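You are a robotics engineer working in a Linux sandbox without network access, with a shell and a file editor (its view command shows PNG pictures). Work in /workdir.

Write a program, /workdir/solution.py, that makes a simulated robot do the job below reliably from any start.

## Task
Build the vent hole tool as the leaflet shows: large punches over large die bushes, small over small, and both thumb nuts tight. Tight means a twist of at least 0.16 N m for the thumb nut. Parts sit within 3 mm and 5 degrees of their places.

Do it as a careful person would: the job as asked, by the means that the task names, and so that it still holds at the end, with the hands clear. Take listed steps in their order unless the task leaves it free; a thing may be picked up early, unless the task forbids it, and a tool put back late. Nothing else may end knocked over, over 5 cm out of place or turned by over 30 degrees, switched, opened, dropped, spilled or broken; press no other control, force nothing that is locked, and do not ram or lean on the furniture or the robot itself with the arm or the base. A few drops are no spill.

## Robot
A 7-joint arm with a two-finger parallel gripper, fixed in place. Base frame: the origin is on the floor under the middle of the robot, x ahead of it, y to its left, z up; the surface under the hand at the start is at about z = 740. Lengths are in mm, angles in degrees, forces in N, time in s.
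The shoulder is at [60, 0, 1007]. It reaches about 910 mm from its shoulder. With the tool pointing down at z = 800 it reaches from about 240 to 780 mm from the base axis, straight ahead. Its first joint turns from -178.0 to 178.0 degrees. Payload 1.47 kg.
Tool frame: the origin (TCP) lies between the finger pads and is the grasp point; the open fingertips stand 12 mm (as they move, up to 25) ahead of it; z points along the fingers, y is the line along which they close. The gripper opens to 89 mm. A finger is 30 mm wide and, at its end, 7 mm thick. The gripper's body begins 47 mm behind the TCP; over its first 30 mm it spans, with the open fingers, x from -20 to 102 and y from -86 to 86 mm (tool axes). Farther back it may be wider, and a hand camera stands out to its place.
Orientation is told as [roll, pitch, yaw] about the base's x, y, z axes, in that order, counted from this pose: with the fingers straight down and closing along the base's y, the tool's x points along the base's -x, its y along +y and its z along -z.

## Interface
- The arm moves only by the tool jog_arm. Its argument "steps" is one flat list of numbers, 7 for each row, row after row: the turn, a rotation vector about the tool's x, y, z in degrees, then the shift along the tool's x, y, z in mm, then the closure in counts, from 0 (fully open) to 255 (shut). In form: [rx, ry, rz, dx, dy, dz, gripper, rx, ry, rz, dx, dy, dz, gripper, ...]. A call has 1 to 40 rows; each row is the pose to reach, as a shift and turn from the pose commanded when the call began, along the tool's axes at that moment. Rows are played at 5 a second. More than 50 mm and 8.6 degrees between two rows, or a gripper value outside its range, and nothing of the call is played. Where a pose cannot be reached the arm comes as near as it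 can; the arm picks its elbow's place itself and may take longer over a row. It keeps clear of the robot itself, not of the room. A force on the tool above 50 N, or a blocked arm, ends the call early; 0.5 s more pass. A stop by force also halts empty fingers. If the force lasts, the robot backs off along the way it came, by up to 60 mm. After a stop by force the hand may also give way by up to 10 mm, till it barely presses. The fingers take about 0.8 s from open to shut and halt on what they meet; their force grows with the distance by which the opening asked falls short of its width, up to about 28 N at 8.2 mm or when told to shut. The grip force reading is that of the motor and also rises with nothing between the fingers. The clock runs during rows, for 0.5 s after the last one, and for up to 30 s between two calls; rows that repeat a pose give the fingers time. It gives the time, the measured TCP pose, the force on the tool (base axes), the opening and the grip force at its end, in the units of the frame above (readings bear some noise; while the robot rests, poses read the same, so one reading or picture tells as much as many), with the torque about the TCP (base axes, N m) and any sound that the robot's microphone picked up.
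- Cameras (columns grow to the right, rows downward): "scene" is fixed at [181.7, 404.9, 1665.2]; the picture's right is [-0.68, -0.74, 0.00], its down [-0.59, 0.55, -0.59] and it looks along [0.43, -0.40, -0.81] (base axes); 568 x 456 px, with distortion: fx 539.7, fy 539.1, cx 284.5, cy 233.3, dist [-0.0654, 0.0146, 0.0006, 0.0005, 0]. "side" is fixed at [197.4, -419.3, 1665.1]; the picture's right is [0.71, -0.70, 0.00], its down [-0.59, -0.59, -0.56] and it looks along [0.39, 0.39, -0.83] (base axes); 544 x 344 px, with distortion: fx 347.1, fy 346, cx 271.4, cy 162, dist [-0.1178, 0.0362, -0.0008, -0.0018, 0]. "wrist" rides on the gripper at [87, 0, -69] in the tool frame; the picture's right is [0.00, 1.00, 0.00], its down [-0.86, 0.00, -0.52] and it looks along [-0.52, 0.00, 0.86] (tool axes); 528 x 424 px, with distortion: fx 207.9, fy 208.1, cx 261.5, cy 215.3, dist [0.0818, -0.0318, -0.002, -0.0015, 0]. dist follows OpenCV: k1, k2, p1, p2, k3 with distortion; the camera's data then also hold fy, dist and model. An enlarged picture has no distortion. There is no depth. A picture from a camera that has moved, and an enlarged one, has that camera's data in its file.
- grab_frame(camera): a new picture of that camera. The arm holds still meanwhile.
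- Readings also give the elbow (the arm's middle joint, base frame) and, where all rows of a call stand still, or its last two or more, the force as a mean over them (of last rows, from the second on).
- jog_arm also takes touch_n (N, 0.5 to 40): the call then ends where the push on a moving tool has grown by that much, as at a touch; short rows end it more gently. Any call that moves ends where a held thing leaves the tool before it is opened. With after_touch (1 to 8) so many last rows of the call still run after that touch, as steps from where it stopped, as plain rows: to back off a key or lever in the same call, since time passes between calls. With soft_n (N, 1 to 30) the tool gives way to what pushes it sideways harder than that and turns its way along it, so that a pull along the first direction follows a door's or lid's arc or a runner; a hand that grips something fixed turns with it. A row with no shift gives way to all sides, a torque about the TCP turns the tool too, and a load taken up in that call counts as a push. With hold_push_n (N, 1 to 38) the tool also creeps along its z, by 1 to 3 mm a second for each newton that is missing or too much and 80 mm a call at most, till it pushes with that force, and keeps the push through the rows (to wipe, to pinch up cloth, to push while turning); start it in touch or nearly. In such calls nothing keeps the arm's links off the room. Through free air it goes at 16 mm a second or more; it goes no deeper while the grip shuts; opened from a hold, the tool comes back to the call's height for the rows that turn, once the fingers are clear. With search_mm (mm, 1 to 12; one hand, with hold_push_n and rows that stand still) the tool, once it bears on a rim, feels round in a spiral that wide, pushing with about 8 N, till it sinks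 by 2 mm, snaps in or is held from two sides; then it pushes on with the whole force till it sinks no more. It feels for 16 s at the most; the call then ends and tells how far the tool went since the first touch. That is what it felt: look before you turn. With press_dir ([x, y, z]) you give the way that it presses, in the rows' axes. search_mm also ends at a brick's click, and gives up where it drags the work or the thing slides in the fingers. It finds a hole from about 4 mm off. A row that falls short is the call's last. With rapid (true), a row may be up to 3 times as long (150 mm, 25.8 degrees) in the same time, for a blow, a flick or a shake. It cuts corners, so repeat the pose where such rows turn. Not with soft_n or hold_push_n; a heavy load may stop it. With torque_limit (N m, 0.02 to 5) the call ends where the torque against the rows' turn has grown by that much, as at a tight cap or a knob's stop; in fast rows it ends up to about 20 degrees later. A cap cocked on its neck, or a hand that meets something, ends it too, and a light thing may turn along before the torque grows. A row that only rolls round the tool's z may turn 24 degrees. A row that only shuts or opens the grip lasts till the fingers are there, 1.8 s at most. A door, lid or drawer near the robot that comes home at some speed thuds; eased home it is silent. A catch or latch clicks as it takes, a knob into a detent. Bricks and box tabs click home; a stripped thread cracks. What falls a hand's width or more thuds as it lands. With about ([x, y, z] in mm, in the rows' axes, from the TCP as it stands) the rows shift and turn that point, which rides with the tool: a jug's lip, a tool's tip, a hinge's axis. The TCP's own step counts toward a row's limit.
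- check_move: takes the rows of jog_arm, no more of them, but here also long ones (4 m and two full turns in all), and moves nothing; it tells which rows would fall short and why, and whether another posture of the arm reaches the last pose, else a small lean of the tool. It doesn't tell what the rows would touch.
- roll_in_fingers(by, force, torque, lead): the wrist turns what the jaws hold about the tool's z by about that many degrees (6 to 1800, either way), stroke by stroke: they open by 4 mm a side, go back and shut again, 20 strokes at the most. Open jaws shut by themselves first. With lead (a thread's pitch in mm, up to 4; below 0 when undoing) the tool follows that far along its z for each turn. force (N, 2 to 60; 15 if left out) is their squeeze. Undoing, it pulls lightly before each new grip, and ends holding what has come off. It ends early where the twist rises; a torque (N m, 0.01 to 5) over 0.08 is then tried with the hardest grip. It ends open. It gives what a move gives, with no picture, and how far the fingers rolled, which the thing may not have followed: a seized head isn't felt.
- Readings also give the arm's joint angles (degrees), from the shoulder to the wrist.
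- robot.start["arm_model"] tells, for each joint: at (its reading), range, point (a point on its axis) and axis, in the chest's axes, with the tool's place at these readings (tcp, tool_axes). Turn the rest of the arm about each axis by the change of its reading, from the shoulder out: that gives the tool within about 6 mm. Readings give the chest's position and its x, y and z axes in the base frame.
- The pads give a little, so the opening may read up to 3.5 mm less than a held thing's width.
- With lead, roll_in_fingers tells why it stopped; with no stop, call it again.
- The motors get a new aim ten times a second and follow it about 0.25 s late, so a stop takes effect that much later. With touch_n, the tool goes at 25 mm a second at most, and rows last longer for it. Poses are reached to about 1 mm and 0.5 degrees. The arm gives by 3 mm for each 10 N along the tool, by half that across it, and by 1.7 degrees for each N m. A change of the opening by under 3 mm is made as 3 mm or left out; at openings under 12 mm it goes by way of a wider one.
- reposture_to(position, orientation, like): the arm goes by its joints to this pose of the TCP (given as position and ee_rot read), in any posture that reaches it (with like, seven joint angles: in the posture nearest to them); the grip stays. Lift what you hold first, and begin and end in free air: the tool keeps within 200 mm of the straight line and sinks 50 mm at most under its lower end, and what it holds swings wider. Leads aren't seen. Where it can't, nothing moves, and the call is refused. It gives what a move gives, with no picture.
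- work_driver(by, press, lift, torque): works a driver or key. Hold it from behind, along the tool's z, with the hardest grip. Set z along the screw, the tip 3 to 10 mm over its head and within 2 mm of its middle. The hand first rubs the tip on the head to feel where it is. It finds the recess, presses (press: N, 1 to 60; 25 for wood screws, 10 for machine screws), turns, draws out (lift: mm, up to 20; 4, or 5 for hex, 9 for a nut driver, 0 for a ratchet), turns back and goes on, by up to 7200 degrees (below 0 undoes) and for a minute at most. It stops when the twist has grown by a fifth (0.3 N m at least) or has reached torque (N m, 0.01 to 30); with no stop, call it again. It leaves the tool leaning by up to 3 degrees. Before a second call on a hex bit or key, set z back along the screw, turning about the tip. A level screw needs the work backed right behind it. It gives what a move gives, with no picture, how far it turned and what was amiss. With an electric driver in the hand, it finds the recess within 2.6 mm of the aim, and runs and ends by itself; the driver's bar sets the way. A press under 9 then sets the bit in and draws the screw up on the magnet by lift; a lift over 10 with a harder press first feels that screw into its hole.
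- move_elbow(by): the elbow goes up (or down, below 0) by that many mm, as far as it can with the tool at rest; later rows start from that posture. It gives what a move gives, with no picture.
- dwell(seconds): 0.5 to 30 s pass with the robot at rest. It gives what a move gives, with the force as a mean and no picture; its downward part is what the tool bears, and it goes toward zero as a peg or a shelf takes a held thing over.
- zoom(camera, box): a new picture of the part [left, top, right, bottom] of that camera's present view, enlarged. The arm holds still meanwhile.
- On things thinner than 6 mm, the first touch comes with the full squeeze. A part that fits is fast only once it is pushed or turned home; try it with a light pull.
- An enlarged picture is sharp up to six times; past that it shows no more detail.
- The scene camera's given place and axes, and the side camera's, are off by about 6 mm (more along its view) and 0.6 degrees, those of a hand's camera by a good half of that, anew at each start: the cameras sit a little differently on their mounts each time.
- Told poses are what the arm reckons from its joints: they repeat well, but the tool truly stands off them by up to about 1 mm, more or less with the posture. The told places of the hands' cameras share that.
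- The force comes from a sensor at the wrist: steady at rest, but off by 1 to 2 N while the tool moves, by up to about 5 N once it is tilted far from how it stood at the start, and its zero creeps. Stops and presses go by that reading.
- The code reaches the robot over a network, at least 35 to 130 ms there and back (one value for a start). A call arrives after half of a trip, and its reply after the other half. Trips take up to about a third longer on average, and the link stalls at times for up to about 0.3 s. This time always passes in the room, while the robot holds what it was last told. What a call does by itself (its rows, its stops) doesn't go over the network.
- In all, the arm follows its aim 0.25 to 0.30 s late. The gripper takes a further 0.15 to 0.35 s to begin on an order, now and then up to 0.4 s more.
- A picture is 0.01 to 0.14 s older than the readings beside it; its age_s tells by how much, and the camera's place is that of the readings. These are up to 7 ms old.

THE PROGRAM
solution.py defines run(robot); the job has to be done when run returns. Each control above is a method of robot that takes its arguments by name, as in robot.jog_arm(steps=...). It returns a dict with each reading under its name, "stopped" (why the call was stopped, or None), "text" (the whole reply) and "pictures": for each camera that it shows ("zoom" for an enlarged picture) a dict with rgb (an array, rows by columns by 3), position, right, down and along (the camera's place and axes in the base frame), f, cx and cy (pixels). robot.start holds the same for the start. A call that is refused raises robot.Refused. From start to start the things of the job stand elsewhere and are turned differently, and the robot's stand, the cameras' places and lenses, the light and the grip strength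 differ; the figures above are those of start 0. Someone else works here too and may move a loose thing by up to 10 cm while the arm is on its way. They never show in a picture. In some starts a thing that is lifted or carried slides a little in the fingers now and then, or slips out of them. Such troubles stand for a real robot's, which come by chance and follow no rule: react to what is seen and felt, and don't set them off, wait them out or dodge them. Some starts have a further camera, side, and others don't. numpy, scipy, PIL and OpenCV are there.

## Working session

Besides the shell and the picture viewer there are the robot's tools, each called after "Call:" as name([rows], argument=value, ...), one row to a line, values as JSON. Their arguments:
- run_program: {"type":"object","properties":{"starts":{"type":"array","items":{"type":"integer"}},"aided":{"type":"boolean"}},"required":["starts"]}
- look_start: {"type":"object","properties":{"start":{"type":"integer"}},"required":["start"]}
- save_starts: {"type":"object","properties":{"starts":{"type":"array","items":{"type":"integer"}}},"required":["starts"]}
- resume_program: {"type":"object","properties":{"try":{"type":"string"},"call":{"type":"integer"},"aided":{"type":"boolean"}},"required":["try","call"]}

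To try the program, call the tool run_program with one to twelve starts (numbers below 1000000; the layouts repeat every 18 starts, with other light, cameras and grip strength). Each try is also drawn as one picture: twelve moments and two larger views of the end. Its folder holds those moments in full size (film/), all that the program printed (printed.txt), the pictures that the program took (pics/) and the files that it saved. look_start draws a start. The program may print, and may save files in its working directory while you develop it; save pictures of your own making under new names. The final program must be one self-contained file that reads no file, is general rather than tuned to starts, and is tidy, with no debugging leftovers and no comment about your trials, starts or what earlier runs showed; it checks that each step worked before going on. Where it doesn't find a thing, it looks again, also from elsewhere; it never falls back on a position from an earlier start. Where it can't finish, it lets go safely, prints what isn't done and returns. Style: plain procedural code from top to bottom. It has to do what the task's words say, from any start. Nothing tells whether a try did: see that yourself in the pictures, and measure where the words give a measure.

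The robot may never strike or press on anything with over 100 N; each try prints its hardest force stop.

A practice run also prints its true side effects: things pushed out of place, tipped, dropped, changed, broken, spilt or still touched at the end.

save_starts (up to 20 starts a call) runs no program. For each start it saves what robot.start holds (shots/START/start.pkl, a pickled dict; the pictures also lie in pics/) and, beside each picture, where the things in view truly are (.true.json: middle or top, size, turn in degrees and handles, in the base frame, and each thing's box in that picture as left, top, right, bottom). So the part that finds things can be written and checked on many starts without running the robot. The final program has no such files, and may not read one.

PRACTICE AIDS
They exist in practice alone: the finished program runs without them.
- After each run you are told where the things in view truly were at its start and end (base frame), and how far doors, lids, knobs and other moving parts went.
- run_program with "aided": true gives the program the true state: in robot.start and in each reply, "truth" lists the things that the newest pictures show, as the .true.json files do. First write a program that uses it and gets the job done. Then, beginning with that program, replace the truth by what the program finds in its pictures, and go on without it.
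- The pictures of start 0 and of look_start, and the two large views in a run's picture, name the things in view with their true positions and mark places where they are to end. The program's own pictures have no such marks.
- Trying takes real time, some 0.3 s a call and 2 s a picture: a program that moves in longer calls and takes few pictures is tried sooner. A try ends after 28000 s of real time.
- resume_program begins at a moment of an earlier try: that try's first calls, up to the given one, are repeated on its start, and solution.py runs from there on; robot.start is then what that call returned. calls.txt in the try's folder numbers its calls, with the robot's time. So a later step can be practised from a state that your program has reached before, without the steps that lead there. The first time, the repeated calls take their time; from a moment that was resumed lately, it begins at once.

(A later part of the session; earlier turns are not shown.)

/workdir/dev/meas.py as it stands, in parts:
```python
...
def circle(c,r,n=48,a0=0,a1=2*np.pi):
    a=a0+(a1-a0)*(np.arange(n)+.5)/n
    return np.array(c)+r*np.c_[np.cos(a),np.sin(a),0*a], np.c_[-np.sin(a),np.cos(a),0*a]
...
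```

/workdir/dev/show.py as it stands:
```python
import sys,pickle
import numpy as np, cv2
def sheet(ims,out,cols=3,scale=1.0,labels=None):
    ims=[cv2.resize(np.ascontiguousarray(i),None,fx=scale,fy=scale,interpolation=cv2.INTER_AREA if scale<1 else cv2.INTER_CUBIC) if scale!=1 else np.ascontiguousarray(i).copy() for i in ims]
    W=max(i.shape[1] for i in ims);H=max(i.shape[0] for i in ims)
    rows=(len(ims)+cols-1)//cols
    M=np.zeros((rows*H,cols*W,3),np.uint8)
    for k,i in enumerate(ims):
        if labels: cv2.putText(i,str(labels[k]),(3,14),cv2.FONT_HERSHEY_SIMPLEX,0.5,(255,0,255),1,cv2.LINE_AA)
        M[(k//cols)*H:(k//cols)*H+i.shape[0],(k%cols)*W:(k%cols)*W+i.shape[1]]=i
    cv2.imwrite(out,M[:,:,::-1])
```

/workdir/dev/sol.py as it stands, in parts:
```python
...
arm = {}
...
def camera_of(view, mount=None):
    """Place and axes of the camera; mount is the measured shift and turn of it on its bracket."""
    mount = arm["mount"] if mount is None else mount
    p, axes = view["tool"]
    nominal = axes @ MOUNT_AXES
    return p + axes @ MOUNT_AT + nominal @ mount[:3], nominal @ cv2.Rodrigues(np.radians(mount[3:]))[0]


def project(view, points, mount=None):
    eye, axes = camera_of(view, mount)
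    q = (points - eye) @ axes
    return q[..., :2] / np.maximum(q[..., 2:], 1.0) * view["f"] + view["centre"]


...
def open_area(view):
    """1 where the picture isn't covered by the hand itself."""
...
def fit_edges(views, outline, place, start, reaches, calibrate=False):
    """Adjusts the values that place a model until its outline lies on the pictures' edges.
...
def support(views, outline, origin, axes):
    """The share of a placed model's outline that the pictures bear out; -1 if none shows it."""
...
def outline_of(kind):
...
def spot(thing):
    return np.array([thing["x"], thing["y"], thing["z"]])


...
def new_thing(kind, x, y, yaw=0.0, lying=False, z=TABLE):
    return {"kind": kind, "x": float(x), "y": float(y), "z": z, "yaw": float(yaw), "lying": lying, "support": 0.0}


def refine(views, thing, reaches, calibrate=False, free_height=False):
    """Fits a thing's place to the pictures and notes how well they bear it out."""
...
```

```bash
cd /workdir/dev && cat > t4.py <<'EOF'
import sol; from sol import *
from show import sheet
def overlay(v,outline,origin,axes,s=1):
    im=cv2.resize(v['rgb'],None,fx=s,fy=s,interpolation=cv2.INTER_CUBIC)
    im=(im*(0.6+0.4*cv2.resize(open_area(v),None,fx=s,fy=s))[...,None]).astype(float)
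    im=(255*(im/255)**0.7).astype(np.uint8)
    P,T=outline((camera_of(v)[0]-origin)@axes)
    for u in project(v,origin+P@axes.T):
        if np.abs(u).max()<5000: cv2.circle(im,tuple(int(round(((c+.5)*s-.5)*16)) for c in u),14,(0,255,255),-1,cv2.LINE_AA,4)
    return im
if __name__=='__main__':
  ims=[]
  for s in (1,4):
    L=pickle.load(open(f'../runs/008_start{s}/log.pkl','rb'))
    arm['mount'],b=pickle.load(open(f'cal{s}.pkl','rb'))
    k=-1
    for v in L:
        if v['tag']=='look':
            k+=1;kind=('large die bush','small die bush')[k]
            t=refine([v],new_thing(kind,*v['target'][:2]),(8.0,1.5,.8,.5));print('look',spot(t),t['support'])
        if v['tag'] in('heldA','heldB','heldC'):
            p,A=v['tool']
            if v['tag']=='heldA': o=A.T@(spot(t)-p); print('  predicted',o)
            def place(q,p=p,A=A):
                q=list(q)+[0]*4
                R=A@Rotation.from_rotvec([0,np.radians(q[2]),0]).as_matrix()@np.diag([1,-1,-1.])
                return p+A@[q[0],q[3],q[1]]+R@[0,0,-22],R
            out=outline_of(kind)
            q=fit_edges([v],out,lambda q:place([q[0],o[2]-22,0,q[1]]),[o[0],0],(6.0,1.0,.5,.3))
            q2=fit_edges([v],out,place,[q[0],o[2]-22,0,q[1]],(1.0,.5,.3,.3))
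            q3=fit_edges([v],out,lambda r:place([r[0],r[1],0,r[2]]),[q[0],o[2]-22,q[1]],(1.0,.5,.3,.3))
            print('  ',v['tag'],'z fixed',q,'free',q2+[0,22,0,0],'nopitch',q3+[0,22,0],round(support([v],out,*place(q2)),2), 'world',place([q[0],o[2]-22,0,q[1]])[0])
            ims.append(overlay(v,out,*place(q2)))
        if v['tag']=='wide':
            bb=refine([v],dict(b,z=740.),(2.,1.,.5));print('   wide',spot(bb),bb['yaw'],bb['support'],'vs',spot(b))
  sheet(ims[:6]+ims[9:],'../pics/a.png',3,0.9)
EOF
python3 t4.py; grep -A3 -i "die bush" ../runs/008_start1/printed.txt | head -20
```

```text
look [422.63 376.96 740.  ] 0.8329680741786653
  predicted [ 0.26 -0.27 38.4 ]
   heldA z fixed [0.17 0.12] free [-0.74 39.3  -0.7   0.12] nopitch [-0.2  38.75  0.11] 0.79 world [422.3  376.75 740.  ]
   heldB z fixed [0.17 0.1 ] free [-0.69 39.24 -0.68  0.12] nopitch [ 0.03 38.54  0.1 ] 0.81 world [560.37   0.16 773.5 ]
   wide [560.42 -49.7  740.  ] 89.94454371797586 0.622086821065902 vs [560.67 -50.33 739.83]
   heldC z fixed [0.16 0.11] free [ 0.16 38.4   0.13  0.11] nopitch [ 0.07 38.49  0.11] 0.68 world [560.96  -0.33 750.1 ]
look [568.92 384.06 740.  ] 0.8206740959241424
  predicted [-0.13  0.13 39.2 ]
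   heldA z fixed [-0.27  0.13] free [-0.87 39.79 -0.76  0.13] nopitch [ 0.3  38.64  0.14] 0.85 world [568.91 383.92 740.  ]
   heldB z fixed [-0.3   0.15] free [-0.68 39.59 -0.73  0.15] nopitch [ 0.07 38.85  0.15] 0.9 world [559.97 -99.   772.9 ]
   wide [560.57 -50.14 740.  ] 89.83771644324233 0.657900566159381 vs [560.67 -50.33 739.83]
   heldC z fixed [-0.29  0.14] free [ 0.22 38.7   0.26  0.15] nopitch [-0.02 38.93  0.15] 0.82 world [560.61 -99.86 749.9 ]
look [637.44 -11.38 740.  ] 0.792856321941307
  predicted [-1.85 -2.64 38.5 ]
   heldA z fixed [-2.16 -0.05] free [-2.61 38.93 -0.78 -0.03] nopitch [-1.73 38.1  -0.07] 0.79 world [634.87 -11.01 739.99]
   heldB z fixed [-2.18 -0.05] free [-2.47 38.8  -0.81 -0.03] nopitch [-1.62 37.99 -0.07] 0.85 world [557.82  50.61 774.09]
   wide [560.48  -0.06 740.  ] 90.04706267821415 0.7053036634532297 vs [560.22   0.25 740.15]
   heldC z fixed [-2.87 -0.09] free [-1.85 37.52  0.11 -0.11] nopitch [-1.93 37.59 -0.11] 0.76 world [560.1   50.64 749.21]
look [447.02 186.34 740.  ] 0.8008186810956766
  predicted [ 2.67 -2.2  38.6 ]
   heldA z fixed [ 2.77 -0.09] free [ 2.31 39.06 -0.8  -0.03] nopitch [ 2.46 38.92 -0.08] 0.78 world [448.6  184.93 740.  ]
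   heldB z fixed [ 2.78 -0.07] free [ 2.33 39.05 -0.65 -0.04] nopitch [ 2.82 38.56 -0.07] 0.9 world [558.5  -48.39 774.1 ]
   wide [560.09   0.02 740.  ] 90.05095085287162 0.657371054763666 vs [560.22   0.25 740.15]
   heldC z fixed [1.5  0.09] free [ 3.34 36.72  0.07 -0.04] nopitch [ 3.3  36.76 -0.04] 0.8 world [560.39 -50.59 748.71]
```

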